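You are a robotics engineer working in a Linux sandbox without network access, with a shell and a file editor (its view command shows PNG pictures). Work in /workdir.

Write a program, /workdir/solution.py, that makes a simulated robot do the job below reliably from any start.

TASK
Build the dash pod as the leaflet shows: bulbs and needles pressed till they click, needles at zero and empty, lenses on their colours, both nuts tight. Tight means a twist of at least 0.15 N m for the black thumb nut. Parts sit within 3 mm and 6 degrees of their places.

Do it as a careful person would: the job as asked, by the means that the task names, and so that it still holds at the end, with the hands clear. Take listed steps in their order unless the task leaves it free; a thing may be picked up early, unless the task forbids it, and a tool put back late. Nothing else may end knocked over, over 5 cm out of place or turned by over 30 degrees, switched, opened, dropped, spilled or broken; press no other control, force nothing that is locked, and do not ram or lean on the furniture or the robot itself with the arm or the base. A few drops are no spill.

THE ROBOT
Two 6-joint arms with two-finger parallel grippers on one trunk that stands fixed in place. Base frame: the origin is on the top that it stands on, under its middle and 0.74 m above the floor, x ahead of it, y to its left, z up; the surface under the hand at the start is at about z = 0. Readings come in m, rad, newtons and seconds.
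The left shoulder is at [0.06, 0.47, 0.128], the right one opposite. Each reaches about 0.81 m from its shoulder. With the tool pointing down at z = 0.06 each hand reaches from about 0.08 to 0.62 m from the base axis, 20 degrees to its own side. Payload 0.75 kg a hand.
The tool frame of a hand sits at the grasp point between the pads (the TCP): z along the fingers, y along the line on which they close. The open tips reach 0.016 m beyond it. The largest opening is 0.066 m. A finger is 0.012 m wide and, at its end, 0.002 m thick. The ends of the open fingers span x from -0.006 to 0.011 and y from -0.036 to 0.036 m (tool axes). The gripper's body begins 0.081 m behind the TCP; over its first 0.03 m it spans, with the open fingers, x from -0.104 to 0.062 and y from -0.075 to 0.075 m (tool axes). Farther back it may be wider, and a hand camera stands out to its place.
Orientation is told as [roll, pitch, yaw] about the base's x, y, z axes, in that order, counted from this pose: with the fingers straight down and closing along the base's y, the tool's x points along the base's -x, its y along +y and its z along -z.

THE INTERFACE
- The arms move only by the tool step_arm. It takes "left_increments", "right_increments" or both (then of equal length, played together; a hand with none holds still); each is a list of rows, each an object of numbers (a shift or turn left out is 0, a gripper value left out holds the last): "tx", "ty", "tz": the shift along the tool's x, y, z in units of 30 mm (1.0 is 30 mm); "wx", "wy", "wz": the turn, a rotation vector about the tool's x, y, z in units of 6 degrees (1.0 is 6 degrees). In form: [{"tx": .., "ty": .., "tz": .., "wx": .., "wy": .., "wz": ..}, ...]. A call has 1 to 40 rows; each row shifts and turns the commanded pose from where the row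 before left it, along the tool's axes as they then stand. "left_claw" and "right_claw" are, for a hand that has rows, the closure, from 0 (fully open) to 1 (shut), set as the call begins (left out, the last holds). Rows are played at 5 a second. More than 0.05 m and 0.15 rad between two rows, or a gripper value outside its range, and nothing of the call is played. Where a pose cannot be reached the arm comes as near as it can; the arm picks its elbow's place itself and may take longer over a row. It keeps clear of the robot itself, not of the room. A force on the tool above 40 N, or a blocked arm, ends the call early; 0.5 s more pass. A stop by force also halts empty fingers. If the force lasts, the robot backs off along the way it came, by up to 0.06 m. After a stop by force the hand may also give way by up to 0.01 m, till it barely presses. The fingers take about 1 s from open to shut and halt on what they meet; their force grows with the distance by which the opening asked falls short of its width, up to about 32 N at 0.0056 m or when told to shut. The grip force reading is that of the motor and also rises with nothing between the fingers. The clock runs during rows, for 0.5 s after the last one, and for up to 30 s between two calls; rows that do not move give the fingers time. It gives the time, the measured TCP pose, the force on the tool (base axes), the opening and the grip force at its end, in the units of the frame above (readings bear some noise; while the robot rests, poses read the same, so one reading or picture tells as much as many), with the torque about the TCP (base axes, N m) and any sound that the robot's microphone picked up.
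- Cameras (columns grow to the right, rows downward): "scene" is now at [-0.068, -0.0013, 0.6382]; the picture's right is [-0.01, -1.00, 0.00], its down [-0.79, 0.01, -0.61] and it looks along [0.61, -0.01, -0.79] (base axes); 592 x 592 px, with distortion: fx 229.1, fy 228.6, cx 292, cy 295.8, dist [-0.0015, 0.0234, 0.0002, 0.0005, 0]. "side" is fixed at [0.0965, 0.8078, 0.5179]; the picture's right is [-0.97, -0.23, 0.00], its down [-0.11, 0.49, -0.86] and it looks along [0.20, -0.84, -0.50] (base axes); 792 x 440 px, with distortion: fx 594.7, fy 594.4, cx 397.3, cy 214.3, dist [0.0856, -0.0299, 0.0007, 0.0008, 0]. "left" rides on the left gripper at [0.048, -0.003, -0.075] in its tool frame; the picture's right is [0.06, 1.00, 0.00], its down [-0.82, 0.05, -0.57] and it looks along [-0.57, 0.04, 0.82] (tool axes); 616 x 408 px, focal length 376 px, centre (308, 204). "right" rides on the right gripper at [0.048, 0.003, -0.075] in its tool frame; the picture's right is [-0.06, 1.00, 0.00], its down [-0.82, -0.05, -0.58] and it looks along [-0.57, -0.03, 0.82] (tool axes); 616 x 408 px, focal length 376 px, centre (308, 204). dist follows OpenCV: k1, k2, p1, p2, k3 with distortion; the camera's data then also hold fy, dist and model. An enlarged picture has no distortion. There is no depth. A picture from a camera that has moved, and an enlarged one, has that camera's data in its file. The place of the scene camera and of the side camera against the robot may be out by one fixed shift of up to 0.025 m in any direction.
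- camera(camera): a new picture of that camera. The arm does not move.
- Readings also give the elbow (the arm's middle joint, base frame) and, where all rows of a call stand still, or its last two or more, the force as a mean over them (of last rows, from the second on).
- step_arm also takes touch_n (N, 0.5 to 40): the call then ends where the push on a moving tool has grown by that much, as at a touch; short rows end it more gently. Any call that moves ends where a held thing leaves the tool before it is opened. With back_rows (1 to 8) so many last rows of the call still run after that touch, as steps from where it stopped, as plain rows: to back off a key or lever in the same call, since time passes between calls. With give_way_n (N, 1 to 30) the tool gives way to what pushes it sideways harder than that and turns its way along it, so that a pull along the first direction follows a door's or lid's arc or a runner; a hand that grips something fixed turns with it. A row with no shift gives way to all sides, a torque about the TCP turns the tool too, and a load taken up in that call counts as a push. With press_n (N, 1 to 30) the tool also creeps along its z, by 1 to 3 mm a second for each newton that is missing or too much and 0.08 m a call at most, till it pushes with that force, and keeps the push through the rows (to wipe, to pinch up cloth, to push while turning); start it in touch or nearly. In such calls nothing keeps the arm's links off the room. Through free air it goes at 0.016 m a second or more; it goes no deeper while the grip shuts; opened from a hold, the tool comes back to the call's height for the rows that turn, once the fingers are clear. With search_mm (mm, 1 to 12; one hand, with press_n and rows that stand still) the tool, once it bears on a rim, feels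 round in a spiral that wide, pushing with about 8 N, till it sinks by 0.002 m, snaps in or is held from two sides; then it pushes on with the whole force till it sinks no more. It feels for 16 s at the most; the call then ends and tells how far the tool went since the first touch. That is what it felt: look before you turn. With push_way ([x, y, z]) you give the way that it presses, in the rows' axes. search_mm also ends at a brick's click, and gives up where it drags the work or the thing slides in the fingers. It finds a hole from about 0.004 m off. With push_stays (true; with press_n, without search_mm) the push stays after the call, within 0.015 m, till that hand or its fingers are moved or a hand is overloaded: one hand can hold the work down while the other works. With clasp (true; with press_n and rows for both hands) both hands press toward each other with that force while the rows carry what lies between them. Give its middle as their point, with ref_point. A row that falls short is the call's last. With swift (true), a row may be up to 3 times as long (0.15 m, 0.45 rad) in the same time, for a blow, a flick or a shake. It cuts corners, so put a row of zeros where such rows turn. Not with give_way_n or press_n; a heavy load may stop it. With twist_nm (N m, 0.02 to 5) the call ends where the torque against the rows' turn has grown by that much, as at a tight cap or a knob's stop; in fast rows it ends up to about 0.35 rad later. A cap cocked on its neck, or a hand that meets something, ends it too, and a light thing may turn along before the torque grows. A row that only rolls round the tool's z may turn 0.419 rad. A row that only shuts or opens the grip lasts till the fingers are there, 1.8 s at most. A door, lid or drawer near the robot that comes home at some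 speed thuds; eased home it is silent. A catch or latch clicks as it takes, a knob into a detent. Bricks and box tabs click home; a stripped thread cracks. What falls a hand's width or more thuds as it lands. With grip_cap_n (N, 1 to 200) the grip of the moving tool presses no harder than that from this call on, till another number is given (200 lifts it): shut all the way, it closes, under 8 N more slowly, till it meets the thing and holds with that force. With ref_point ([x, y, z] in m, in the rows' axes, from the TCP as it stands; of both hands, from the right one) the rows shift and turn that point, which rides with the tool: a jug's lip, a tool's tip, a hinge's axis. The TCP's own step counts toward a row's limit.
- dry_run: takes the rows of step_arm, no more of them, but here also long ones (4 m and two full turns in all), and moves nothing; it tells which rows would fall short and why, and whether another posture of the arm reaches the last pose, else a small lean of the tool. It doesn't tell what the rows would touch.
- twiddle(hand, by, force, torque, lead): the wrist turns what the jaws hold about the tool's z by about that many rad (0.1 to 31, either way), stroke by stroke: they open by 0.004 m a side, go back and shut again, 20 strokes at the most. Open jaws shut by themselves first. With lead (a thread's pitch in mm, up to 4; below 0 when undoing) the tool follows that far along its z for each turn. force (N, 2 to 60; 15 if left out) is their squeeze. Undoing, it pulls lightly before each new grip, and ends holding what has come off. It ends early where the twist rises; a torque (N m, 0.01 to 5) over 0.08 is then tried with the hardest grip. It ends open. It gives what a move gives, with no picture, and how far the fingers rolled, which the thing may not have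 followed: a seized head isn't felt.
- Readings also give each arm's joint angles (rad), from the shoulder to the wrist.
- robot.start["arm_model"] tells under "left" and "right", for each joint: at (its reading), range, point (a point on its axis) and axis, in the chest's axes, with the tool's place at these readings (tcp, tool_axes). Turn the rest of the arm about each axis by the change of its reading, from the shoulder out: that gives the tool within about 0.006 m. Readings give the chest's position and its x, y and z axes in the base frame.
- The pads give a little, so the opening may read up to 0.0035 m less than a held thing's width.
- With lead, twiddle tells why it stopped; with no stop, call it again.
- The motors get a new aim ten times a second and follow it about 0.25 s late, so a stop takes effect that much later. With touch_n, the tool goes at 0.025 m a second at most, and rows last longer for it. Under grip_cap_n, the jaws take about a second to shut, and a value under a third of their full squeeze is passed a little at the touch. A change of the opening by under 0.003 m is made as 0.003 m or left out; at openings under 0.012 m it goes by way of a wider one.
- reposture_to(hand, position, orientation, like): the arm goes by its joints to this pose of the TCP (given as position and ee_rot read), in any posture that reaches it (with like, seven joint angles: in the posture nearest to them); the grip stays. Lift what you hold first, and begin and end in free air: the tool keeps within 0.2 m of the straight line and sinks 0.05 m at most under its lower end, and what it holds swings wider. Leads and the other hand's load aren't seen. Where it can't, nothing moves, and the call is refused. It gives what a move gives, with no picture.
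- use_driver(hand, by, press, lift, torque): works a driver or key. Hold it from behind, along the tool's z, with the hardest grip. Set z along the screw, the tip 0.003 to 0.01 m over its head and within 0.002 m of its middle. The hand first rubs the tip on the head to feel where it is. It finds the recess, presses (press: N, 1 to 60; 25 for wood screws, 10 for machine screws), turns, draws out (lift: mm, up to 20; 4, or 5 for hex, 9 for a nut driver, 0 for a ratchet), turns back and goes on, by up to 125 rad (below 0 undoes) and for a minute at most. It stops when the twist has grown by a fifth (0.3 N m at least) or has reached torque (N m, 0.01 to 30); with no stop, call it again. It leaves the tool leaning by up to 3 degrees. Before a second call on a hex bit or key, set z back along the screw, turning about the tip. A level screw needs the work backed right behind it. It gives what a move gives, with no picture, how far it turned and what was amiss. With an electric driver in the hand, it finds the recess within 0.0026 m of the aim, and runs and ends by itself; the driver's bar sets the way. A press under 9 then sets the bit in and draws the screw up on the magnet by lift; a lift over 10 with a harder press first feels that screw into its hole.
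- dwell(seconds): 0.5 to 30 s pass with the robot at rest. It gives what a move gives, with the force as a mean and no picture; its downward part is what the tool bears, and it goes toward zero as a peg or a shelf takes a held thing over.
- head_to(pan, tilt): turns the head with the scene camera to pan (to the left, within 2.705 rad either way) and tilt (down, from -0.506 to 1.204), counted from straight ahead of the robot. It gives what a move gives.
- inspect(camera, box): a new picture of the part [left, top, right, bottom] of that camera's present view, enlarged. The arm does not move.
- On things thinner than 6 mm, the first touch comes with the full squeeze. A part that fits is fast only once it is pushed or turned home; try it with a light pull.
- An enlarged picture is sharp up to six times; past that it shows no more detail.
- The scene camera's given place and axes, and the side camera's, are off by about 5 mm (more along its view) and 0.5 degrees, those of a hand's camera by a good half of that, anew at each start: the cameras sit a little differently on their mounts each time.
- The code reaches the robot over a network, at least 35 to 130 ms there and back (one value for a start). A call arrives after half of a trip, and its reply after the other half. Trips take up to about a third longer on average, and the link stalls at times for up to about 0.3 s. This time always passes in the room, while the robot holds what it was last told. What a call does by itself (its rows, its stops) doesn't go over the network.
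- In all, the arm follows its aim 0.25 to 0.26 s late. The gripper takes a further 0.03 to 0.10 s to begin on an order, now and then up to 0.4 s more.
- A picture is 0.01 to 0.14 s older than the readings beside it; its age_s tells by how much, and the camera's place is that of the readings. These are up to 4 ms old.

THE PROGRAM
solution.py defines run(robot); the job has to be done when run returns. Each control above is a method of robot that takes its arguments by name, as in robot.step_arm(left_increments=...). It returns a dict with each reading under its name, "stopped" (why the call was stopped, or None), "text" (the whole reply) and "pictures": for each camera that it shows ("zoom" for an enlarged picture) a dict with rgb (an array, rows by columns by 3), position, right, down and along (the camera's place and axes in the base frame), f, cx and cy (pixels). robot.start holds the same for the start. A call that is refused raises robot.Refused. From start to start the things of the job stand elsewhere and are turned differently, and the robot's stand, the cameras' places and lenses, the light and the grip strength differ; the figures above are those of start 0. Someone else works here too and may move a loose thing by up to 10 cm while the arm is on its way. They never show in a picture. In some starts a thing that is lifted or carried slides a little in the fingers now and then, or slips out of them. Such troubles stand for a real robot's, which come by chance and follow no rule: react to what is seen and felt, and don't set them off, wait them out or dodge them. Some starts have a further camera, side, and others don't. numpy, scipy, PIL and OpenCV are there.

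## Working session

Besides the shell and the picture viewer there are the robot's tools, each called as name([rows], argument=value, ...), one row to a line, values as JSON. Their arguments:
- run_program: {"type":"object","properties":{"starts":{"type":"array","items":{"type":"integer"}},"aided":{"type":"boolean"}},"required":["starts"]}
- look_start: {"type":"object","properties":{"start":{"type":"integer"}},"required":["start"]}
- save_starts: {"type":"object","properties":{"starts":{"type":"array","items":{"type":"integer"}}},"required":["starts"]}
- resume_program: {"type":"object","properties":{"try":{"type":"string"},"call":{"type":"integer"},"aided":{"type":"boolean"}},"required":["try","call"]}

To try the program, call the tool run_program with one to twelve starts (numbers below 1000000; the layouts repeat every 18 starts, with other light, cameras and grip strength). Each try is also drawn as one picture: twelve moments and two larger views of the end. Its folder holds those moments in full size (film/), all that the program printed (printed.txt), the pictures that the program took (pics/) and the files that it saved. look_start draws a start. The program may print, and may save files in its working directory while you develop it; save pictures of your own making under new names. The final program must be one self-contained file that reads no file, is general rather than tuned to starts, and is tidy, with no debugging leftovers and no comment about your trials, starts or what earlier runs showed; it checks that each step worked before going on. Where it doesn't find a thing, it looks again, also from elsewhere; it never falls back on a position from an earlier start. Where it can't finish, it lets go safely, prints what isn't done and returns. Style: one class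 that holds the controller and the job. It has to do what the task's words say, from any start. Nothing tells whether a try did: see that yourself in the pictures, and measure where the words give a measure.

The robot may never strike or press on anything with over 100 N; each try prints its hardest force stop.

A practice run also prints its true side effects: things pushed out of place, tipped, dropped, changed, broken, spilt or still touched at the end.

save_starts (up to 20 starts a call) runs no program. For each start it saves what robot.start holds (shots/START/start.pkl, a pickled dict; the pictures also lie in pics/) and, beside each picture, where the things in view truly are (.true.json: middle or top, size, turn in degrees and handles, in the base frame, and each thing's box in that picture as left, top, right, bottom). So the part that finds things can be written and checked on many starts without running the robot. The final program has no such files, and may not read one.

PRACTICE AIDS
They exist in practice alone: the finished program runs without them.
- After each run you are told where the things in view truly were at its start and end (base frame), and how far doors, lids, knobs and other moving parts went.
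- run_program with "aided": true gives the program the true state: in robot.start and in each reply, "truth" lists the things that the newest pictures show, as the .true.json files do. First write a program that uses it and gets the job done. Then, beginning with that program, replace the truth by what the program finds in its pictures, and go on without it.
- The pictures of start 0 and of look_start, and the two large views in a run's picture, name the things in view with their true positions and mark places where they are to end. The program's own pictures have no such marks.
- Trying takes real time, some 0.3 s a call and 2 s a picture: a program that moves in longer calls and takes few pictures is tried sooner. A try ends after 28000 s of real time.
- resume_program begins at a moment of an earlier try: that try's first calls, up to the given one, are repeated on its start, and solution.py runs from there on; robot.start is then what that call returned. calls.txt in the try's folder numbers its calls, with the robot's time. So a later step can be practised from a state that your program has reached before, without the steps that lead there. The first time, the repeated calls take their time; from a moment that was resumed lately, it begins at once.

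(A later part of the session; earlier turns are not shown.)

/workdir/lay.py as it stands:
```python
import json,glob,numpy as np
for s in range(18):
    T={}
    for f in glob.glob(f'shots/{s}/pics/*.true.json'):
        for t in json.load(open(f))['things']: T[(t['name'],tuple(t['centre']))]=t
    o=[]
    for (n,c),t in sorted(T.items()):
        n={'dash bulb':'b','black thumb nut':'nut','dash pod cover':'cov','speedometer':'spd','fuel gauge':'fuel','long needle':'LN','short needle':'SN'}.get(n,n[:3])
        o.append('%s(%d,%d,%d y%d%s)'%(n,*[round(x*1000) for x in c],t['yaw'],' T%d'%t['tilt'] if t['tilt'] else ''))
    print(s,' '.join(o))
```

```bash
cd /workdir && python3 lay.py; cat mont.py; cat runs/018_start7/log.txt | head -150
```

```text
0 nut(250,-285,19 y-90) nut(301,-282,19 y83) blu(315,150,27 y-90) b(196,265,12 y180 T180) b(216,93,18 y51 T90) b(223,147,18 y2 T90) b(250,215,25 y-90) b(275,292,18 y176 T90) cov(411,-248,34 y-90) fuel(457,352,23 y-56 T26) gre(337,254,27 y-94) LN(236,-131,17 y52) ora(315,202,27 y-90) red(383,328,27 y93) SN(255,-231,17 y-90) spd(410,183,27 y-90)
1 nut(251,-397,19 y119) nut(326,-400,19 y-128) blu(315,100,27 y-90) b(190,235,6 y162 T90) b(194,120,6 y147 T90) b(220,155,18 y167 T90) b(224,219,18 y-82 T90) b(235,66,18 y-105 T90) cov(411,-298,34 y-90) fuel(404,311,21 y-109 T18) gre(326,201,27 y-123) LN(217,-179,17 y140) ora(315,152,27 y-90) red(328,308,15 y-135) SN(251,-283,17 y-177) spd(440,111,27 y-140)
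2 nut(228,-321,19 y35) nut(321,-301,19 y-50) blu(295,82,27 y-2) b(145,200,6 y-34 T90) b(213,130,18 y27 T90) b(229,205,18 y13 T90) b(236,43,18 y123 T90) b(246,277,18 y8 T90) cov(411,-298,34 y-90) fuel(446,194,27 y-134) gre(361,221,27 y21) LN(211,-144,17 y-142) ora(330,178,27 y-50) red(290,251,27 y-5) SN(260,-225,17 y-48) spd(426,112,27 y89)
3 nut(255,-205,19 y11) nut(309,-183,19 y-175) blu(311,240,27 y27) b(201,314,6 y-154 T90) b(215,265,18 y45 T90) b(224,207,18 y-23 T90) b(250,275,25 y-90) b(256,428,18 y-86 T90) cov(447,-243,31 y4 T7) fuel(403,436,27 y-60) gre(345,353,27 y-5) LN(171,17,5 y-56) ora(315,302,27 y-90) red(307,466,10 y2 T90) SN(255,-69,17 y-150) spd(410,283,27 y-90)
4 nut(259,-282,19 y44) nut(305,-299,19 y-37) blu(315,200,27 y-90) b(213,181,18 y-2 T90) b(214,267,18 y51 T90) b(219,318,18 y15 T90) b(249,383,18 y1 T90) b(278,248,18 y-123 T90) cov(411,-198,34 y-90) fuel(448,310,27 y88) gre(330,313,27 y5) LN(249,-124,17 y-90) ora(315,252,27 y-90) red(368,413,10 y1 T90) SN(286,-166,17 y-90) spd(410,233,27 y-90)
5 nut(202,-204,19 y-130) nut(255,-255,19 y-90) blu(258,214,27 y-136) b(166,272,18 y-67 T90) b(168,159,18 y28 T90) b(199,363,18 y-89 T90) b(200,225,25 y-90) b(217,406,6 y-127 T90) cov(398,-276,32 y176 T6) fuel(384,362,27 y-37) gre(326,342,27 y-165) LN(171,-88,17 y118) ora(249,276,27 y51) red(298,421,10 y-4 T90) SN(216,-113,17 y-111) spd(343,232,27 y-172)
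6 nut(265,-233,19 y-69) nut(310,-227,19 y77) blu(315,200,27 y-90) b(220,285,18 y-87 T90) b(250,225,25 y-90) b(250,305,25 y-90) b(263,376,18 y1 T90) b(273,153,18 y10 T90) cov(411,-198,34 y-90) fuel(437,316,27 y104) gre(383,310,27 y115) LN(255,-98,17 y-177) ora(315,252,27 y-90) red(374,363,27 y79) SN(255,-181,17 y-90) spd(420,230,27 y-36)
7 nut(191,-266,12 y88 T90) nut(321,-339,19 y-111) blu(315,150,27 y-90) b(227,161,18 y8 T90) b(250,135,25 y-90) b(250,215,25 y-90) b(250,255,25 y-90) b(250,295,25 y-90) cov(411,-248,34 y-90) fuel(292,337,27 y-98) gre(424,260,27 y-6) LN(251,-147,17 y-171) ora(314,231,27 y79) red(417,334,27 y-154) SN(288,-247,17 y139) spd(410,183,27 y-90)
8 nut(216,-289,19 y162) nut(318,-282,19 y174) blu(315,200,27 y-90) b(213,174,18 y4 T90) b(224,268,18 y13 T90) b(242,381,18 y22 T90) b(250,225,25 y-90) b(250,305,25 y-90) cov(411,-198,34 y-90) fuel(427,378,27 y178) gre(334,289,27 y158) LN(249,-124,17 y-90) ora(315,252,27 y-90) red(330,405,15 y127) SN(255,-181,17 y-90) spd(446,212,27 y149)
9 nut(139,-346,19 y180) nut(207,-269,19 y9) blu(215,150,27 y-90) b(99,173,6 y155 T90) b(103,336,6 y8 T90) b(120,236,18 y54 T90) b(150,135,25 y-90) b(175,185,18 y55 T90) cov(311,-248,34 y-90) fuel(361,341,27 y135) gre(265,251,27 y66) LN(149,-174,17 y-90) ora(215,202,27 y-90) red(287,312,27 y-104) SN(189,-199,17 y95) spd(291,162,27 y-134)
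10 nut(242,-357,19 y-1) nut(295,-330,19 y-48) blu(315,150,27 y-90) b(196,322,6 y24 T90) b(218,176,18 y77 T90) b(225,125,18 y6 T90) b(272,269,18 y1 T90) b(273,211,18 y-23 T90) cov(411,-248,34 y-90) fuel(508,283,21 y-131 T21) gre(326,240,27 y-112) LN(186,-208,5 y97 T180) ora(315,202,27 y-90) red(380,332,27 y27) SN(266,-195,17 y41) spd(430,166,27 y51)
11 nut(212,-184,19 y-150) nut(312,-233,19 y136) blu(315,250,27 y-90) b(165,350,6 y146 T90) b(227,277,18 y23 T90) b(245,433,18 y-37 T90) b(273,311,18 y40 T90) b(276,377,18 y-45 T90) cov(411,-148,34 y-90) fuel(505,405,21 y-93 T24) gre(320,392,27 y-47) LN(216,-67,17 y-26) ora(357,339,27 y-175) red(291,467,10 y0 T90) SN(277,-147,17 y-162) spd(381,263,27 y-22)
12 nut(200,-285,19 y-90) nut(255,-305,19 y-90) blu(265,150,27 y-90) b(172,192,18 y33 T90) b(200,175,25 y-90) b(200,255,25 y-90) b(212,348,6 y-177 T90) b(228,145,18 y75 T90) cov(347,-270,34 y90) fuel(433,355,22 y72 T21) gre(287,283,27 y34) LN(140,-74,5 y21) ora(253,224,27 y-163) red(326,338,27 y118) SN(207,-147,17 y99) spd(345,200,27 y-108)
13 nut(192,-326,12 y96 T90) nut(323,-446,7 y3 T180) blu(315,100,27 y-90) b(193,86,6 y150 T90) b(200,107,9 y152 T126) b(250,165,25 y-90) b(250,205,25 y-90) b(278,261,18 y9 T90) cov(493,-369,31 y9 T6) fuel(385,263,27 y145) gre(302,217,27 y-67) LN(193,-189,5 y-7) ora(315,152,27 y-90) red(315,256,27 y-90) SN(285,-252,17 y111) spd(433,114,27 y-81)
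14 nut(214,-283,19 y-83) nut(326,-350,19 y-153) blu(315,150,27 y-90) b(217,91,18 y-2 T90) b(217,360,6 y65 T90) b(250,175,25 y-90) b(250,215,25 y-90) b(250,255,25 y-90) cov(411,-248,34 y-90) fuel(449,295,27 y80) gre(354,287,27 y98) LN(249,-174,17 y-90) ora(304,211,27 y138) red(394,306,27 y-157) SN(278,-217,17 y131) spd(395,186,27 y20)
15 nut(167,-256,19 y-29) nut(255,-218,19 y32) blu(265,200,27 y-90) b(175,228,18 y74 T90) b(192,139,18 y-77 T90) b(200,265,25 y-90) b(200,305,25 y-90) b(211,368,18 y57 T90) cov(361,-198,34 y-90) fuel(428,404,22 y-79 T23) gre(357,332,27 y-41) LN(206,-109,17 y22) ora(265,252,27 y-90) red(317,356,27 y179) SN(205,-181,17 y-90) spd(360,233,27 y-90)
16 nut(241,-380,19 y34) nut(319,-403,19 y50) blu(303,116,27 y20) b(226,134,18 y-42 T90) b(236,309,6 y82 T90) b(250,85,25 y-90) b(250,125,25 y-90) b(250,205,25 y-90) cov(411,-298,34 y-90) fuel(370,234,27 y163) gre(294,193,27 y-132) LN(249,-210,17 y60) ora(315,152,27 y-90) red(349,289,27 y32) SN(244,-296,17 y-140) spd(410,133,27 y-90)
17 nut(124,-274,19 y-154) nut(229,-303,19 y-92) blu(191,138,27 y32) b(78,306,6 y-133 T90) b(92,157,6 y-167 T90) b(113,114,18 y61 T90) b(150,175,25 y-90) b(160,372,6 y175 T90) cov(311,-248,34 y-90) fuel(409,335,21 y73 T22) gre(266,253,27 y-165) LN(137,-166,17 y85) ora(215,202,27 y-90) red(222,360,15 y-60) SN(174,-230,17 y81) spd(351,212,27 y176)
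import sys,cv2,numpy as np
def mont(files,out,cols=2,scale=1.0,label=True):
    ims=[cv2.imread(f) if isinstance(f,str) else f for f in files]
    ims=[cv2.resize(i,None,fx=scale,fy=scale,interpolation=cv2.INTER_AREA if scale<1 else cv2.INTER_CUBIC) for i in ims]
    h=max(i.shape[0] for i in ims); w=max(i.shape[1] for i in ims)
    rows=(len(ims)+cols-1)//cols
    M=np.zeros((rows*h,cols*w,3),np.uint8)
    for k,i in enumerate(ims):
        if label and isinstance(files[k],str): cv2.putText(i,files[k].split('/')[-1][:-4],(3,14),0,0.45,(0,255,255),1)
        M[k//cols*h:k//cols*h+i.shape[0],k%cols*w:k%cols*w+i.shape[1]]=i
    cv2.imwrite(out,M)
if __name__=='__main__':
    mont(sys.argv[4:],sys.argv[1],int(sys.argv[2]),float(sys.argv[3]))
108    REPLY {'arm_model': {'left': {'at': [0.88418, 0.1686, 0.00017, 1.26344, 0.00035, 1.72613, 0.87965], 'range': [[-3.05433, 3.05433], [-1.81514, 1.22173], [0.0, 0.0], [0.03491, 3.10669], [-3.05433, 3.05433], [-1.8326, 2.19911], [-3.05433, 3.05433]], 'point': [[0.06, 0.47, -0.048], [0.06, 0.47, 0.0], [0.06, 0.47, 0.0], [0.1291, 0.3857, 0.2858], [0.2547, 0.2325, 0.3134], [0.3175, 0.1559, 0.3273], [0.3164, 0.1572, 0.2225]], 'axis': [[0.0, 0.0, -1.0], [0.7734, 0.6339, 0.0], [0.0, 0.0, 0.0], [0.7734, 0.6339, 0.0], [-0.6278, 0.766, -0.1383], [0.7734, 0.6339, -0.0003], [0.0107, -0.0127, 0.9999]], 'slides': [False, False, False, False, False, False, False], 'tcp': [0.3154, 0.1584, 0.1276], 'tool_axes': [[-0.9999, 0.0037, 0.01], [0.0038, 0.9999, 0.0126], [-0.0099, 0.0127, -0.9999]]}, 'right': {'at': [0.89815, 0.23544, 0.0, 1.27514, 0.0007, 1.64811, 0.89326], 'range': [[-3.05433, 3.05433], [-1.81514, 1.22173], [0.0, 0.0], [0.03491, 3.10669], [-3.05433, 3.05433], [-1.8326, 2.19911], [-3.05433, 3.05433]], 'point': [[0.06, -0.47, -0.048], [0.06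, -0.47, 0.0], [0.06, -0.47, 0.0], [0.1397, -0.37, 0.2779], [0.2641, -0.2138, 0.2899], [0.3263, -0.1358, 0.2959], [0.3251, -0.1371, 0.1912]], 'axis': [[0.0, 0.0, 1.0], [-0.7821, 0.6231, 0.0], [0.0, 0.0, 0.0], [-0.7821, 0.6231, 0.0], [0.622, 0.7807, 0.0601], [-0.7822, 0.6231, 0.0007], [-0.0113, -0.0131, -0.9999]], 'slides': [False, False, False, False, False, False, False], 'tcp': [0.3241, -0.1384, 0.0962], 'tool_axes': [[-0.9999, -0.004, 0.0106], [-0.0042, 0.9999, -0.013], [-0.0105, -0.013, -0.9999]]}}}
108 grasp bulb 0 18 23 3.7936039143427784
121    look left share 0.80 [-0.13 -0.23  0.03 -2.4  -0.63 -0.06]
121 refit #1 bulb share 0.86 moved [ 0.04  0.05 -0.04 -2.47 -0.41 -0.08] at [-99.88 304.52  12.77]
122    look left share 0.70 [-0.14  0.2  -0.04 -0.31 -0.37 -0.22]
122 refit #2 bulb share 0.82 moved [-0.01  0.12 -0.07 -1.34 -0.81  0.  ] at [-99.71 304.36  12.72]
124    settle [-0.18 -0.89 -1.01 -0.03  0.08  0.15] dq [ 1.05  4.55 -1.68  2.26 -1.83  2.67]
126    settle [ 0.92  0.42  0.12 -0.04  0.28  0.05] dq [-6.16  1.65 -2.99  3.84  2.22 -8.46]
127    settle [ 0.13 -0.97 -0.79 -0.07 -0.1   0.17] dq [ 1.65  3.26 -1.08  0.06 -3.34  5.39]
127 at grasp [-0.13  0.97  0.79  0.07  0.1  -0.17] w 17.7 F [ 0.3 -0.8  3. ]
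129 closed [ 0.5   1.45  0.75  0.23 -0.04 -0.27] w 10.2 F [-0.46  0.1   2.72]
131    look left share 0.90 [ 0.23  0.03 -0.24 -0.93  0.06 -0.32]
131 grip #3 bulb share 0.80 moved [ 0.05  0.56  0.02 -4.49  0.13 -0.33] at [-99.87 303.55  43.81]
136    look left share 0.84 [-0.07  0.24  0.18  0.14 -0.71  0.43]
136 grip #4 bulb share 0.71 moved [-0.11 -0.06  0.    0.19  0.55 -0.26] at [-26.17 -50.45  56.46]
137    look left share 0.83 [-0.19 -0.19 -0.06 -0.   -0.73  0.2 ]
137 grip #5 bulb share 0.72 moved [ 0.    0.   -0.16 -0.14  0.27  0.19] at [-23.97 -52.34  41.09]
139    settle [ 0.62 -1.04  3.45 -0.85 -0.09 -0.08] dq [ -1.72 -12.11  11.51   1.75 -14.12   2.83]
140    settle [ 0.92 -1.32  2.78 -0.74 -0.1   0.09] dq [-1.61 -6.76  3.82  1.12 -9.11  3.96]
142    settle [ 0.16 -1.45  2.19 -0.52 -0.17 -0.2 ] dq [ 0.32 -5.74  4.27 -0.67 -8.71  0.62]
144    settle [ 0.58 -0.87  3.31 -0.5  -0.13  0.14] dq [-0.57 -5.64  0.13 -0.11 -2.46  3.23]
145    settle [ 0.84 -0.65  3.67 -0.37 -0.06  0.06] dq [-1.4  -4.67 -3.33  1.25  1.19 -1.21]
147    settle [ 0.77 -0.51  3.59 -0.33 -0.1  -0.11] dq [-1.19 -6.11 -0.11  0.45 -1.13 -3.07]
147 over [-0.77  0.51  5.41  0.33  0.1   0.11] w 10.2 F [-1.5  5.   1.2]
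148 pushed 0 [-0.66  0.11  3.41  0.26  0.07  0.03] w 10.2 F [-0.6  1.3  3. ]
150 pushed 3 [ 0.26 -0.07  1.05 -0.11  0.16  0.14] w 10.2 F [-1.3  3.4 11.3]
151 pushed 8 [-0.14  0.44  0.94 -0.61  1.18  0.79] w 10.2 F [ 2.   2.3 13.9]
152    REPLY {'heard': 'snap'}
152 pushed 14 [-0.34  0.14 -0.8  -1.38  2.7   1.45] w 10.2 F [ 5.4 -7.3 19.7]
154    look left share 0.74 [ 0.13 -0.01  0.02 -0.3  -0.73  0.18]
154 grip #6 bulb share 0.80 moved [-0.45 -0.06  0.32  0.13 -0.07 -0.19] at [-27.67 -50.86  26.67]
154 pushed -1 [-0.67  0.14 -0.33 -1.12  2.81  1.29] w 10.2 F [ 0.5 -1.1 -0.1]
158    look left share 0.84 [ 0.17  0.05 -0.12 -0.87  0.93  0.71]
158 refit #7 bulb share 0.80 moved [-0.38 -0.6   0.35 -0.78  0.84  0.14] at [-28.22 -51.63  27.04]
158 TRUTH dash bulb [-27. -51.  39.] 0 -179.0
158 grasp bulb 0 21 11 3.2683621961405396
166    look left share 0.78 [-0.12  0.08 -0.8   0.38 -0.56  1.99]
166 refit #8 bulb share 0.81 moved [ 0.22  0.02  0.09  0.08 -0.23  0.05] at [-99.73 265.03  12.89]
167    look left share 0.73 [ 0.04  0.2  -0.13  0.4  -1.05  0.88]
167 refit #9 bulb share 0.70 moved [-0.09  0.15 -0.01 -1.11 -0.66 -0.31] at [-99.68 264.94  12.89]
169    settle [-0.24  0.08 -0.6  -0.14 -0.09  0.01] dq [ 0.08 -1.03  3.59  0.6  -5.38 -0.08]
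169 at grasp [ 0.24 -0.08  0.6   0.14  0.09 -0.01] w 17.4 F [ 0.3 -0.8  2.9]
171 closed [-0.1  -0.46  0.58  0.01  0.22 -0.08] w 10.2 F [ 1.14 -1.04  3.69]
173    look left share 0.84 [-0.01 -0.22 -0.06  0.48 -1.67  2.23]
173 grip #10 bulb share 0.82 moved [-0.21 -0.17 -0.41  0.59 -0.08  0.64] at [-101.48  265.55   41.45]
179    look left share 0.86 [ 0.02 -0.36 -0.11  1.35  0.52  0.26]
179 grip #11 bulb share 0.87 moved [ 0.12 -0.    0.01  0.28  0.01  0.02] at [  8.11 -16.71  56.46]
180    look left share 0.86 [ 0.09 -0.24  0.08  0.12 -0.5   0.23]
180 grip #12 bulb share 0.92 moved [ 0.   -0.03  0.2   0.01 -0.25 -0.33] at [  7.64 -16.76  40.03]
182    settle [ 0.16  0.41  1.96 -0.1  -0.17  0.11] dq [ 0.1  -5.84  4.32 -1.9  -1.75  2.26]
184    settle [-0.4  -0.56  1.74 -0.38 -0.06  0.15] dq [ 0.24 -6.37  6.68  2.56 -6.61  1.86]
185    settle [-0.28 -0.02  3.35 -0.26 -0.03  0.07] dq [-0.36 -7.28  2.64  2.08  0.5   0.57]
187    settle [ 0.57 -1.8   1.98 -0.48 -0.34  0.19] dq [ 1.26 -3.76  1.34 -0.72 -8.29  4.03]
188    settle [-1.64 -0.67 -0.41 -0.19  0.29  0.27] dq [ 1.03 -1.64  4.85  5.5  -3.71  4.63]
190    settle [-0.65  0.06 -2.24 -0.05 -0.14 -0.  ] dq [  1.58  -2.34  11.97  -1.42 -11.89   0.56]
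190 over [ 0.65 -0.06 11.24  0.05  0.14  0.  ] w 10.2 F [ 1.7 -1.9  2.7]
191 pushed 0 [ 0.34 -1.31  5.45 -0.14  0.09 -0.08] w 10.2 F [ 3.4 -3.3 12.5]
193 pushed 3 [ 0.29 -0.5   1.02  0.14 -0.34 -0.23] w 10.2 F [ 3.4 -6.8 10.6]
194 pushed 8 [ 0.32 -0.29  0.85  0.51 -1.02 -0.57] w 10.2 F [-1.3 -0.5 13.1]
196 pushed 14 [ 0.07  0.6   0.6   1.04 -1.38 -0.95] w 10.2 F [ 2.2 -6.1 18.3]
197    REPLY {'heard': 'snap'}
197 pushed 20 [ 0.58  1.97 -3.54  1.66 -1.78 -1.2 ] w 10.2 F [  3.5 -10.1  21.4]
198    look left share 0.83 [-0.16 -0.2  -0.08 -0.08 -1.09 -0.41]
198 grip #13 bulb share 0.83 moved [-0.08 -0.58  0.28 -5.09  0.39  0.01] at [  6.33 -16.67  23.79]
198 pushed -1 [ 0.33  0.33 -3.21 -3.41 -1.44 -1.12] w 10.2 F [ 0.3 -0.8 -0.1]
203    look left share 0.87 [-0.03 -0.    0.02  0.56  0.04  0.78]
203 refit #14 bulb share 0.83 moved [ 0.03 -0.35  0.21  0.03  1.4  -0.45] at [  6.06 -17.01  24.  ]
203 TRUTH dash bulb [  6. -17.  39.] 0 44.0
203 grasp bulb 0 23 3 3.1411705996515864
209    look left share 0.81 [-0.28  0.06  0.28  0.18 -0.45 -1.34]
209 refit #15 bulb share 0.77 moved [ 0.06 -0.04  0.12 -0.03 -0.79 -0.27] at [-99.77 224.96  12.92]
211    look left share 0.79 [-0.08 -0.19  0.41 -0.29 -1.05  0.39]
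211 refit #16 bulb share 0.69 moved [-0.09  0.17  0.15  0.01  0.4  -0.23] at [-99.95 225.12  13.07]
213    settle [-0.11  0.6  -0.28  0.26 -0.22  0.01] dq [ 2.71 -0.21  1.46 -7.29  0.04  7.36]
213 at grasp [ 0.11 -0.6   0.28 -0.26  0.22 -0.01] w 17.1 F [-0.3 -0.1  3.4]
214 closed [ 0.1  -0.5   0.04 -0.24  0.22 -0.01] w 10.2 F [-0.89  0.82  2.71]
216    look left share 0.94 [ 0.03  0.04 -0.07 -0.19 -0.36 -0.04]
216 grip #17 bulb share 0.86 moved [ 0.16 -0.35 -0.03  0.11 -1.97  0.24] at [-99.89 225.52  43.47]
223    look left share 0.83 [-0.21 -0.16  0.07 -1.12 -0.71  0.73]
223 grip #18 bulb share 0.90 moved [ 0.28  0.13 -0.92  0.47 -1.92 -0.04] at [-25.03 -17.08  54.01]
224    look left share 0.81 [ 0.01  0.31 -0.03  0.03 -0.73  0.57]
224 grip #19 bulb share 0.78 moved [-0.12  0.05 -0.03  0.   -1.29 -0.01] at [-26.09 -18.07  39.98]
226    settle [-0.85  0.    0.99 -0.32  0.06  0.04] dq [-0.08 -8.39 12.42  3.53 -8.45  0.29]
228    settle [ 0.14 -0.    4.5  -0.37 -0.06 -0.  ] dq [-1.09 -9.59  2.94  2.12  0.44 -1.31]
229    settle [ 0.17 -0.18  3.71 -0.28  0.02 -0.  ] dq [-1.14 -5.61 -1.86  2.53  3.35 -1.3 ]
231    settle [ 0.31 -0.43  1.81 -0.34 -0.07 -0.02] dq [-0.82 -5.35  3.97  1.7  -4.51 -1.35]
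232    settle [ 0.59 -0.74  0.93 -0.43 -0.1  -0.01] dq [-1.14 -4.65  5.59  2.07 -8.39 -1.6 ]
234    settle [ 0.4  -0.95  2.72 -0.44 -0.1   0.01] dq [-0.69 -5.15  0.55  2.13 -3.06 -0.68]
234 over [-0.4   0.95  6.28  0.44  0.1  -0.01] w 10.2 F [ 6.1 -9.7  3.7]
236 pushed 0 [-0.17  0.01  1.38 -0.07  0.01  0.03] w 10.2 F [  8.5 -14.    5.6]
237 pushed 3 [ 0.02  0.21  1.21  0.4  -0.4  -0.17] w 10.2 F [-7.  10.6  5.3]
238 pushed 8 [ 0.27  0.01  1.1   0.48 -0.7  -0.38] w 10.2 F [ 1.3 -3.5 15. ]
240 pushed 14 [ 0.49 -0.17  0.47  0.48 -1.01 -0.43] w 10.2 F [ 3.5 -9.3 22.7]
241 pushed 20 [ 0.86 -0.02 -2.05  0.73 -1.18 -0.92] w 9.9 F [ 2.4 -8.3 25.2]
242 pushed 26 [ 0.94 -0.01 -2.06  0.82 -1.56 -0.87] w 9.9 F [  6.2 -16.3  33.7]
244    look left share 0.84 [ 0.05  0.16  0.18 -1.19  0.37  0.44]
244 grip #20 bulb share 0.81 moved [-1.09 -0.03  0.99 -0.   -1.17 -0.01] at [-27.05 -16.74  26.36]
244 pushed -1 [-0.05  0.26 -0.64  1.01 -2.8  -0.93] w 9.9 F [-1.   1.6  0.5]
248    look left share 0.82 [-0.21 -0.08 -0.21 -0.76 -0.76  0.74]
248 refit #21 bulb share 0.81 moved [ 0.08  0.25  0.01 -1.41 -0.01 -0.74] at [-26.94 -16.84  26.38]
248 TRUTH dash bulb [-27. -17.  40.] 0 104.0
248 grasp bulb 0 22 3 2.818682959259567
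256    look left share 0.78 [-0.14 -0.31  0.53 -0.57  0.99  1.  ]
256 refit #22 bulb share 0.83 moved [ 0.06 -0.13  0.09  0.43 -0.7  -0.41] at [-99.79 144.96  12.89]
258    look left share 0.64 [ 0.24  0.    0.04  0.97  0.17 -0.6 ]
258 refit #23 bulb share 0.74 moved [-0.01 -0.13 -0.05 -0.13  1.2  -0.06] at [-100.05  144.8    12.84]
260    settle [ 0.68 -0.38 -0.08 -0.1   0.02 -0.09] dq [-1.67  1.26 -1.63  1.48 -0.96 -4.06]
260 at grasp [-0.68  0.38  0.08  0.1  -0.02  0.09] w 18.0 F [ 0.7 -1.4  4.3]
261 closed [-1.01  0.18 -0.27  0.05  0.15  0.02] w 10.2 F [ 0.22 -0.76  3.89]
263    look left share 0.74 [ 0.01  0.22 -0.06  0.42 -0.41 -0.86]
263 grip #24 bulb share 0.78 moved [ 0.21 -0.42  0.05 -0.78 -2.41  0.25] at [-100.36  145.85   41.8 ]
270    look left share 0.84 [-0.08 -0.11  0.06 -0.65 -0.33  1.16]
270 grip #25 bulb share 0.88 moved [ 0.09  0.05 -0.1   0.2  -2.05 -0.03] at [-24.89  16.56  58.24]
271    look left share 0.86 [-0.2   0.26 -0.15  1.32  0.17  1.12]
271 grip #26 bulb share 0.69 moved [-0.15  0.01 -0.35  0.15 -0.35 -0.  ] at [-27.92  16.92  40.61]
273    settle [-0.25  0.37 -0.53 -0.05  0.12  0.24] dq [-0.85 -1.1   3.77  2.25 -2.42  2.88]
273 over [ 0.25 -0.37  9.53  0.05 -0.12 -0.24] w 10.2 F [ 1.6 -2.4  3.6]
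275 pushed 0 [-0.57 -0.06  0.57  0.03  0.05  0.05] w 10.2 F [ 3.4 -5.9  6.8]
276 pushed 3 [-0.43 -0.32  0.48 -0.03 -0.02  0.04] w 10.2 F [ 0.3 -1.5  9.3]
278 pushed 8 [-0.17 -0.08  0.36  0.17 -0.32 -0.29] w 10.2 F [-2.8  3.1 13.5]
279 pushed 14 [-0.1   0.15  0.23  0.26 -0.51 -0.56] w 10.2 F [ 0.5 -3.  20.8]
280 pushed 20 [-0.04  0.32 -1.1   0.56 -0.78 -0.51] w 10.2 F [ 1.9 -5.5 24.1]
282 pushed 26 [ 0.03  0.31 -1.13  0.59 -1.02 -0.82] w 10.2 F [ 2.9 -8.7 28.7]
283    look left share 0.87 [ 0.14 -0.21  0.13  0.68 -0.47  0.03]
283 grip #27 bulb share 0.93 moved [-0.28  0.03  0.79 -0.11 -1.76 -0.05] at [-26.82  17.11  27.05]
283 pushed -1 [ 0.18  0.11  0.05  0.52 -2.75 -0.91] w 9.9 F [ 4.8 -9.6  4.7]
288    look left share 0.83 [-0.17 -0.13  0.   -0.64 -0.19 -0.45]
288 refit #28 bulb share 0.85 moved [ 0.27  0.01  0.19 -0.67  0.25 -0.57] at [-26.62  16.98  27.22]
288 TRUTH dash bulb [-27.  17.  40.] 0 160.0
288 TROUBLE no grasp was found for the bulb
288 grasp orange lens 0 7 13 2.9408922447021375
294    look left share 0.87 [-0.12  0.14  0.4  -2.01 -1.22 -2.19]
294 refit #29 orange lens share 0.74 moved [ 0.1  -0.28  0.49  0.08  0.01  0.47] at [-35.91 240.74  12.24]
296    look left share 0.00 [0. 0. 0. 0. 0. 0.]
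296 refit #30 orange lens share 0.87 moved [-0.03  0.13  0.03 -0.17 -0.16 -0.86] at [-35.89 240.83  12.27]
297    settle [-0.01  0.39  0.9  -0.03 -0.03 -0.03] dq [-0.59 -2.94  0.78 -0.2   1.27 -1.2 ]
297 at grasp [ 0.01 -0.39 -0.9   0.03  0.03  0.03] w 27.0 F [-0.4  1.   2.2]
299 closed [ 0.   -0.4  -0.99  0.05  0.03 -0.04] w 19.5 F [ 3.1  -2.85  6.27]
301    look left share 0.83 [ 0.01  0.35  0.47 -0.88 -0.82 -1.58]
301 grip #31 orange lens share 0.81 moved [-0.01  0.07 -0.2   0.08  0.02 -0.04] at [-37.5  240.14  41.57]
306    look left share 0.80 [-0.16  0.33  0.17 -0.46 -0.85  1.23]
306 grip #32 orange lens share 0.92 moved [ 0.03  0.01  0.25  0.05  0.03 -0.08] at [-25.95 -54.04  77.94]
308    look left share 0.77 [ 0.07 -0.04 -0.08 -0.25 -0.04  0.38]
308 grip #33 orange lens share 0.91 moved [ 0.03 -0.02  0.06  0.04 -0.   -0.08] at [-27.12 -52.52  58.57]
310    settle [ 0.44  0.73 -2.68  0.12  0.11 -0.15] dq [-1.69  0.48  7.69  1.27 -5.93 -3.55]
312    settle [ 0.42  1.09 -1.89  0.15 -0.22 -0.16] dq [  0.23  -4.55  15.24  -4.4  -10.12  -1.28]
313    settle [-0.67  0.45 -1.59 -0.07  0.14  0.07] dq [-0.24 -4.21 12.94  2.4  -8.66  2.11]
315    settle [ 0.61 -0.27  0.39  0.08 -0.11 -0.08] dq [ 0.07  3.56 -7.77 -2.14  4.57 -2.  ]
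315 over [-0.61  0.27 26.61 -0.08  0.11  0.08] w 19.5 F [  8.8 -18.7   1.1]
318 pushed 0 [ 0.32  0.58  0.19  0.13 -0.2   0.01] w 19.5 F [-3.   7.6  0.8]
```

View /workdir/start0/pics/000_scene.png

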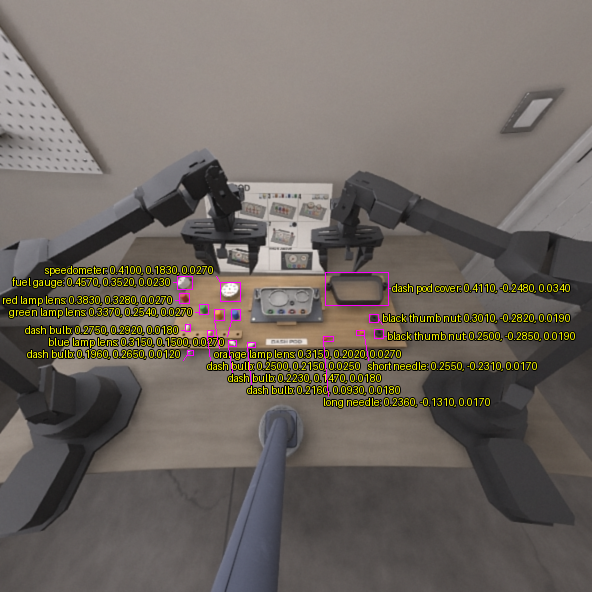

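```bash
cd /workdir && ls runs/018_start7 runs/018_start7/film runs/003_start0/pics shots/0 shots/0/pics runs/016_start0/pics | head -150
```

```text
runs/003_start0/pics:
000_left.json
000_left.png
000_right.json
000_right.png
000_scene.json
000_scene.png
000_side.json
000_side.png
005_scene.json
005_scene.png
006_zoom.json
006_zoom.png
007_zoom.json
007_zoom.png
008_zoom.json
008_zoom.png
009_zoom.json
009_zoom.png
010_zoom.json
010_zoom.png
011_zoom.json
011_zoom.png
012_zoom.json
012_zoom.png
013_zoom.json
013_zoom.png
014_zoom.json
014_zoom.png
015_left.json
015_left.png
016_right.json
016_right.png

runs/016_start0/pics:
000_left.json
000_left.png
000_right.json
000_right.png
000_scene.json
000_scene.png
000_side.json
000_side.png
004_scene.json
004_scene.png
005_zoom.json
005_zoom.png
006_zoom.json
006_zoom.png
007_zoom.json
007_zoom.png
008_scene.json
008_scene.png
014_left.json
014_left.png
018_left.json
018_left.png
022_left.json
022_left.png
026_left.json
026_left.png
030_left.json
030_left.png
034_left.json
034_left.png
037_left.json
037_left.png
042_left.json
042_left.png
043_zoom.json
043_zoom.png
047_left.json
047_left.png
048_zoom.json
048_zoom.png
052_left.json
052_left.png
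053_zoom.json
053_zoom.png
057_left.json
057_left.png
058_zoom.json
058_zoom.png
062_left.json
062_left.png
063_zoom.json
063_zoom.png
067_left.json
067_left.png
068_zoom.json
068_zoom.png
072_left.json
072_left.png
073_zoom.json
073_zoom.png
078_left.json
078_left.png
079_zoom.json
079_zoom.png
083_left.json
083_left.png
084_zoom.json
084_zoom.png
087_left.json
087_left.png
088_zoom.json
088_zoom.png
093_left.json
093_left.png
094_zoom.json
094_zoom.png
098_left.json
098_left.png
099_zoom.json
099_zoom.png
102_left.json
102_left.png
103_zoom.json
103_zoom.png
107_left.json
107_left.png
108_zoom.json
108_zoom.png
113_left.json
113_left.png
114_zoom.json
114_zoom.png
117_left.json
117_left.png
118_zoom.json
118_zoom.png
122_left.json
122_left.png
123_zoom.json
123_zoom.png
127_left.json
127_left.png
128_zoom.json
128_zoom.png
133_left.json
133_left.png
134_zoom.json
134_zoom.png
137_left.json
137_left.png
138_zoom.json
138_zoom.png
142_left.json
142_left.png
143_zoom.json
```

```bash
cd /workdir && python3 mont.py tmp/a.png 3 0.8 runs/003_start0/pics/00{6,7,8,9}_zoom.png runs/003_start0/pics/01{0,1}_zoom.png; python3 -c "
import cv2;print(cv2.imread('tmp/a.png').shape)"; sed -n 150,400p runs/018_start7/log.txt | grep -v "look left" | cut -c1-170 | tail -120
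```

```text
(948, 1422, 3)
357    settle [ 0.66  2.11 -1.52  0.17  0.01  0.15] dq [-2.27 -3.02 10.22 -1.37 -4.52  0.51]
359    settle [-0.07  0.01  0.55 -0.19  0.06  0.02] dq [-0.97 -2.83  3.43  2.76 -3.04 -1.01]
359 over [ 0.07 -0.01 26.45  0.19 -0.06 -0.02] w 19.8 F [0.1 1.1 1.3]
362 pushed 0 [-0.42 -0.    2.72  0.03  0.12 -0.08] w 19.8 F [ 1.6 -3.4  3.7]
363 pushed 3 [ 0.2   0.59 -0.51  0.08 -0.17 -0.15] w 19.8 F [ 1.1 -2.3  6.4]
364 grip #41 red lens share 0.72 moved [-0.72  1.19  0.82  1.87  1.21  0.17] at [-28.05 -14.86  26.53]
364 pushed -1 [-1.05  2.14  0.53  1.96  1.09  0.03] w 19.8 F [ 3.  -5.9 -0.8]
369 refit #42 red lens share 0.73 moved [-0.09 -0.35  0.01  0.4   0.89  0.36] at [-28.37 -15.11  26.55]
369 TRUTH red lamp lens [-27. -16.  41.] 0 66.0
369 grasp blue lens 0 23 5 2.598440840759212
374 refit #43 blue lens share 0.82 moved [ 0.38 -0.44  0.04  0.27 -0.26  1.7 ] at [-34.56 159.64  11.79]
376 refit #44 blue lens share 0.86 moved [ 0.07 -0.22  0.08 -0.07 -0.   -1.1 ] at [-34.48 159.4   11.87]
377    settle [ 0.62 -1.17 -1.07 -0.14 -0.18  0.07] dq [ 1.06  3.23 -0.98 -1.1  -6.15  2.84]
379    settle [ 0.86 -0.94 -0.76 -0.01 -0.18 -0.12] dq [ 0.92  3.64 -2.84 -2.65 -2.92  0.21]
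380    settle [ 0.73 -1.04  0.13 -0.22 -0.27  0.3 ] dq [ 0.83  0.03 -0.57 -1.49 -5.38  6.87]
380 at grasp [-0.73  1.04 -0.13  0.22  0.27 -0.3 ] w 26.7 F [-0.6 -0.4  3.3]
382 closed [-0.48  0.76 -0.11  0.12  0.18 -0.31] w 19.5 F [ 0.35 -0.37  3.72]
384 grip #45 blue lens share 0.80 moved [ 0.38  0.52 -0.1  -0.07  0.16 -0.05] at [-34.29 160.91  41.96]
388 grip #46 blue lens share 0.80 moved [-0.03 -0.03  0.14  0.12  0.   -0.07] at [-29.66  16.43  75.73]
390 grip #47 blue lens share 0.70 moved [-0.05 -0.05  0.06 -0.02 -0.04  0.06] at [-27.07  18.14  53.8 ]
392    settle [-0.97 -0.73  1.81 -0.37 -0.08  0.08] dq [ 1.39 -6.73  5.94  2.06 -5.5   2.46]
394    settle [ 0.09 -0.56  0.96 -0.35 -0.32 -0.01] dq [ 1.12 -6.38  8.15 -1.7  -9.96  1.05]
395    settle [-0.17 -0.69  2.04 -0.17 -0.14  0.03] dq [ 1.2  -2.89 -1.72 -0.61  0.77  1.78]
397    settle [ 0.71 -2.23  5.62 -0.29 -0.16  0.09] dq [  0.87   0.38 -19.62   0.17  13.54   2.47]
398    settle [ 0.13 -0.68 -0.06 -0.07 -0.11  0.06] dq [ 0.91  0.75 -1.14 -1.09 -1.74  2.05]
398 over [-0.13  0.68 27.06  0.07  0.11 -0.06] w 19.5 F [-2.1  4.   2.2]
402 pushed 0 [ 0.85 -2.2   6.87 -0.51 -0.11 -0.2 ] w 19.5 F [ 1.5 -2.5 12.7]
403 pushed 3 [-0.17 -1.44  0.48 -0.05 -0.15 -0.27] w 19.5 F [-6.6  8.7  5.4]
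404 grip #48 blue lens share 0.57 moved [-0.01 -0.09 -0.02 -1.51 -0.75 -0.17] at [-26.73  14.47  27.75]
404 pushed -1 [ 0.27 -2.53  1.75 -1.57 -0.93 -0.39] w 19.5 F [-4.9  7.7 -3.6]
409 refit #49 blue lens share 0.55 moved [-0.41  0.25  0.22 -1.71  0.39  0.56] at [-27.33  14.    29.6 ]
409 TRUTH blue lamp lens [-27.  17.  41.] 0 -1.0
409 grasp green lens 0 19 5 2.304157779931635
414 refit #50 green lens share 0.76 moved [ 0.13  0.03 -0.09  0.32  0.01  1.17] at [ 74.12 270.12  11.66]
416 refit #51 green lens share 0.78 moved [-0.02 -0.18  0.01 -0.11  0.01  0.45] at [ 74.1  269.91  11.67]
418    settle [-0.04  1.6  -0.35  0.21 -0.35  0.  ] dq [-0.31 -3.79  7.47 -7.08 -7.16  3.21]
419    settle [-0.3   0.13  0.07  0.23 -0.16  0.1 ] dq [ 2.39 -1.28  1.82 -5.62 -0.96  6.85]
419 at grasp [ 0.3  -0.13 -0.07 -0.23  0.16 -0.1 ] w 27.3 F [ 2.4 -0.4  3. ]
421 closed [-0.   -0.01 -0.48 -0.17  0.27 -0.1 ] w 19.5 F [-3.36  1.96  3.3 ]
423 grip #52 green lens share 0.89 moved [-0.19 -0.07 -0.03 -0.13  0.04  0.53] at [ 73.44 268.99  41.29]
427 grip #53 green lens share 0.68 moved [-0.05 -0.06  0.01 -0.05  0.15 -0.32] at [-27.25  48.23  74.75]
429 grip #54 green lens share 0.70 moved [-0.03  0.04 -0.04  0.05  0.16 -0.13] at [-25.62  50.91  56.46]
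431    settle [-1.41 -0.89 -0.28 -0.12 -0.04  0.03] dq [ 3.12 -1.57  3.65  0.51 -4.27  3.52]
432    settle [-0.06  0.11 -1.05 -0.02 -0.22 -0.03] dq [ 1.37 -1.43  6.03 -3.1  -6.88  1.54]
432 over [ 0.06 -0.11 28.05  0.02  0.22  0.03] w 19.5 F [-1.5  2.   1.6]
436 pushed 0 [ 0.14  0.56  2.35  0.03  0.16 -0.06] w 19.5 F [0.  0.4 3. ]
437 pushed 3 [ 0.11  0.72 -0.2   0.11 -0.12 -0.21] w 19.5 F [-0.7  1.2  4.1]
438 grip #55 green lens share 0.66 moved [ 0.05 -0.09  0.3   0.1   0.03 -0.18] at [-27.02  51.71  26.09]
438 pushed -1 [-0.02  0.71  0.09  0.18 -0.05 -0.4 ] w 19.5 F [ 1.3 -2.  -2.8]
443 refit #56 green lens share 0.62 moved [-0.14 -0.04  0.26  0.29  0.3   0.66] at [-27.21  51.71  26.36]
443 TRUTH green lamp lens [-27.  52.  41.] 0 58.0
443 grasp fuel gauge 0 12 29 3.461373968293441
448 refit #57 fuel gauge share 0.71 moved [-0.44 -0.5  -0.47 -0.25  0.    0.22] at [-58.03 349.49  11.77]
450 refit #58 fuel gauge share 0.72 moved [-0.03  0.32 -0.07  0.05  0.28 -0.05] at [-58.13 349.81  11.69]
452    settle [ 0.19  0.77 -0.23  0.56 -0.57  0.16] dq [  5.5   -6.39   4.82 -10.87 -12.03  12.65]
453    settle [-0.88  1.06  1.32  0.71 -0.31 -0.06] dq [  6.45 -10.97   2.36 -18.41  -1.1   19.  ]
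455    settle [ 0.44  1.01 -0.43  0.69 -0.2  -0.06] dq [  5.01  -0.98  -0.94 -15.58  -4.64  14.09]
455 at grasp [-0.44 -1.01  0.43 -0.69  0.2   0.06] w 46.5 F [-0.3  0.5  3.3]
456 closed [-0.56 -1.    0.23 -0.67  0.26  0.03] w 38.7 F [-0.29  1.01  4.67]
458 grip #59 fuel gauge share 0.73 moved [-0.46 -0.08  0.28  0.17 -0.09  0.57] at [-59.54 349.74  42.16]
463 grip #60 fuel gauge share 0.77 moved [-0.05  0.02  0.    0.    0.06 -0.5 ] at [ 31.4  -49.67  64.85]
465 grip #61 fuel gauge share 0.78 moved [-0.01  0.   -0.01  0.01  0.02 -0.14] at [ 31.89 -50.33  43.84]
466    settle [-0.01 -0.    1.24 -0.26 -0.36 -0.19] dq [  0.54  -7.63  11.22  -0.48 -10.13  -5.39]
466 over [ 0.01  0.   12.76  0.26  0.36  0.19] w 38.7 F [ 4.  -4.2  1.9]
468 pushed 0 [-0.14 -0.59  1.17 -0.05  0.18 -0.06] w 38.7 F [ 1.5 -1.6  1.8]
470 pushed 3 [-0.51 -0.05 -0.02  0.1   0.19 -0.03] w 38.7 F [ 4.7 -6.4  9.8]
471 grip #62 fuel gauge share 0.77 moved [ 0.    0.02  0.    0.03 -0.04 -0.08] at [ 31.45 -49.84  26.58]
471 pushed -1 [-0.55  0.16  0.58  0.31 -0.04 -0.13] w 38.7 F [-6.   9.3 -2.2]
476 refit #63 fuel gauge share 0.74 moved [-0.09 -0.03 -1.79 -0.48  0.18  0.24] at [ 31.5  -50.32  26.36]
476 TRUTH fuel gauge [ 32. -53.  41.] 0 -90.0
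476 grasp speedometer 0 8 5 2.7455821803722307
487 refit #64 speedometer share 0.80 moved [-0.09 -0.17 -0.   -0.   -0.14 -0.  ] at [ 59.95 189.75  12.25]
489 refit #65 speedometer share 0.80 moved [-0.01 -0.15 -0.08 -0.17  0.2  -0.05] at [ 59.88 189.56  12.18]
491    settle [ 0.56  1.08 -1.33  0.48 -0.35  0.07] dq [  1.93   1.55   2.28 -11.53  -3.28   8.34]
492    settle [-0.09 -0.67 -0.33  0.13 -0.05  0.22] dq [ 2.28  1.96 -2.08 -2.59  0.78  7.24]
492 at grasp [ 0.09  0.67  0.33 -0.13  0.05 -0.22] w 65.7 F [1.9 0.2 4.1]
494 closed [-0.39  0.88 -0.07 -0.06  0.12 -0.12] w 58.5 F [-2.93  2.47  2.88]
496 grip #66 speedometer share 0.78 moved [-0.67  0.65 -0.09 -0.03  0.18  0.05] at [ 58.4  189.54  39.27]
499 grip #67 speedometer share 0.76 moved [ 0.04  0.05  0.07  0.07 -0.08 -0.01] at [26.46 26.62 62.  ]
501 grip #68 speedometer share 0.77 moved [ 0.02  0.02  0.03  0.06 -0.03 -0.01] at [25.91 27.21 38.85]
503    settle [-0.19  0.04  0.4  -0.17 -0.17  0.01] dq [ 0.57 -5.64  9.11 -0.81 -7.65  0.76]
503 over [ 0.19 -0.04 13.6   0.17  0.17 -0.01] w 58.5 F [ 4.5 -4.7  1.4]
505 pushed 0 [ 0.02 -1.2   6.05 -0.17 -0.04  0.09] w 58.5 F [ 4.2 -6.6 11.7]
506 pushed 3 [-0.25 -1.46  5.69 -0.44 -0.35  0.23] w 58.5 F [ 4.1 -6.4 14.2]
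507 grip #69 speedometer share 0.75 moved [-0.07 -0.06  0.17  1.94 -3.99 -0.43] at [27.88 24.43 33.55]
507 pushed -1 [ 1.88 -1.57  7.55  1.31 -4.55 -0.28] w 58.5 F [ 5.7 -7.9 -0.2]
512 refit #70 speedometer share 0.79 moved [-0.9   0.97 -4.11  5.78  2.58 -0.13] at [26.56 26.72 30.21]
512 TRUTH speedometer [26. 28. 45.] 7 -91.0
512 grasp short needle 1 0 5 3.6715069114607894
526    look right share 0.00 [0. 0. 0. 0. 0. 0.]
526 refit #71 short needle share 0.75 moved [ 0.41 -0.28  0.21 -0.71 -1.26 -0.09] at [ -64.79 -234.45   12.11]
528    look right share 0.00 [0. 0. 0. 0. 0. 0.]
528 refit #72 short needle share 0.76 moved [ 0.14  0.05 -0.03 -0.25  0.28  0.03] at [ -64.68 -234.43   12.08]
529    settle [-0.74 -0.87  0.17 -0.01  0.15 -0.15] dq [-1.42 -2.4   2.53  2.4   1.86 -0.41]
531    settle [-0.58 -0.58  0.3  -0.23 -0.26  0.05] dq [ 3.79 -3.08  3.07 -7.9  -0.24  7.98]
531 at grasp [ 0.58  0.58 -0.3   0.23  0.26 -0.05] w 19.5 F [-0.3  0.2  4.1]
532 closed [ 1.06  0.72 -0.86  0.1   0.07 -0.16] w 11.7 F [ 0.21 -0.07  4.82]
534    look right share 0.00 [0. 0. 0. 0. 0. 0.]
534 grip #73 short needle share 0.77 moved [ 0.94  0.38 -0.53  0.45  0.59  0.66] at [ -64.58 -235.15   41.62]
540    look right share 0.92 [-0.09 -0.07  0.03 -1.01  0.02  0.32]
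540 grip #74 short needle share 0.86 moved [-0.06  0.26 -0.09  1.02 -0.53 -0.67] at [ 33.66 -48.79  76.03]
542    look right share 0.93 [-0.14  0.2   0.09  0.11 -1.12 -1.01]
542 grip #75 short needle share 0.85 moved [ 0.02  0.08 -0.26 -0.21  0.12 -0.11] at [ 35.03 -50.04  62.25]
543    settle [-0.08  0.82  2.2   0.32 -0.18 -0.01] dq [ 0.68 -4.9   1.2   0.97 -2.6   0.69]
545    settle [-0.61  0.05  0.92  0.23 -0.13 -0.01] dq [ 0.67 -6.18  7.85  0.72 -6.18  0.63]
546    settle [ 0.38 -0.88  1.03  0.2  -0.1   0.03] dq [-1.92 -6.1   7.34  0.78 -5.05 -2.66]
548    settle [ 0.99 -0.24  3.92  0.28 -0.12  0.09] dq [-2.34 -5.79 -3.01  1.37  3.74 -4.2 ]
550    settle [-0.36 -1.88 -0.49 -0.01  0.05  0.15] dq [-1.89 -6.11 12.58  0.55 -5.81 -4.6 ]
551    settle [-0.19 -0.13  2.13  0.2  -0.1   0.02] dq [-0.17 -5.98  3.4   0.71 -1.22 -0.69]
551 over [ 0.19  0.13  5.87 -0.2   0.1  -0.02] w 11.7 F [2.2 4.  2.3]
553 pushed 0 [ 0.53  0.45  3.88  0.25 -0.26  0.  ] w 11.7 F [6.3 6.8 9.9]
554    REPLY {'heard': 'snap'}
554 pushed 3 [-0.13  0.07 -0.69 -0.21 -0.13  0.16] w 11.7 F [1.9 2.1 5.8]
555    look right share 0.93 [-0.01  0.07 -0.06 -0.52 -0.58 -1.55]
555 grip #76 short needle share 0.75 moved [ 0.03  0.05 -0.24 -0.41  0.15 -0.11] at [ 31.95 -49.92  49.1 ]
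555 pushed -1 [-0.05  0.08 -0.9  -0.73 -0.14  0.12] w 11.7 F [2.5 1.2 0.7]
560    look right share 0.91 [-0.17  0.09  0.15 -0.66 -0.21  0.09]
560 refit #77 short needle share 0.78 moved [ 0.03 -0.32  0.07  1.75 -0.19 -0.17] at [ 31.99 -50.08  49.03]
560 TRUTH short needle [ 32. -46.  55.] 0 -90.0
560 TROUBLE no grasp was found for the long needle
```

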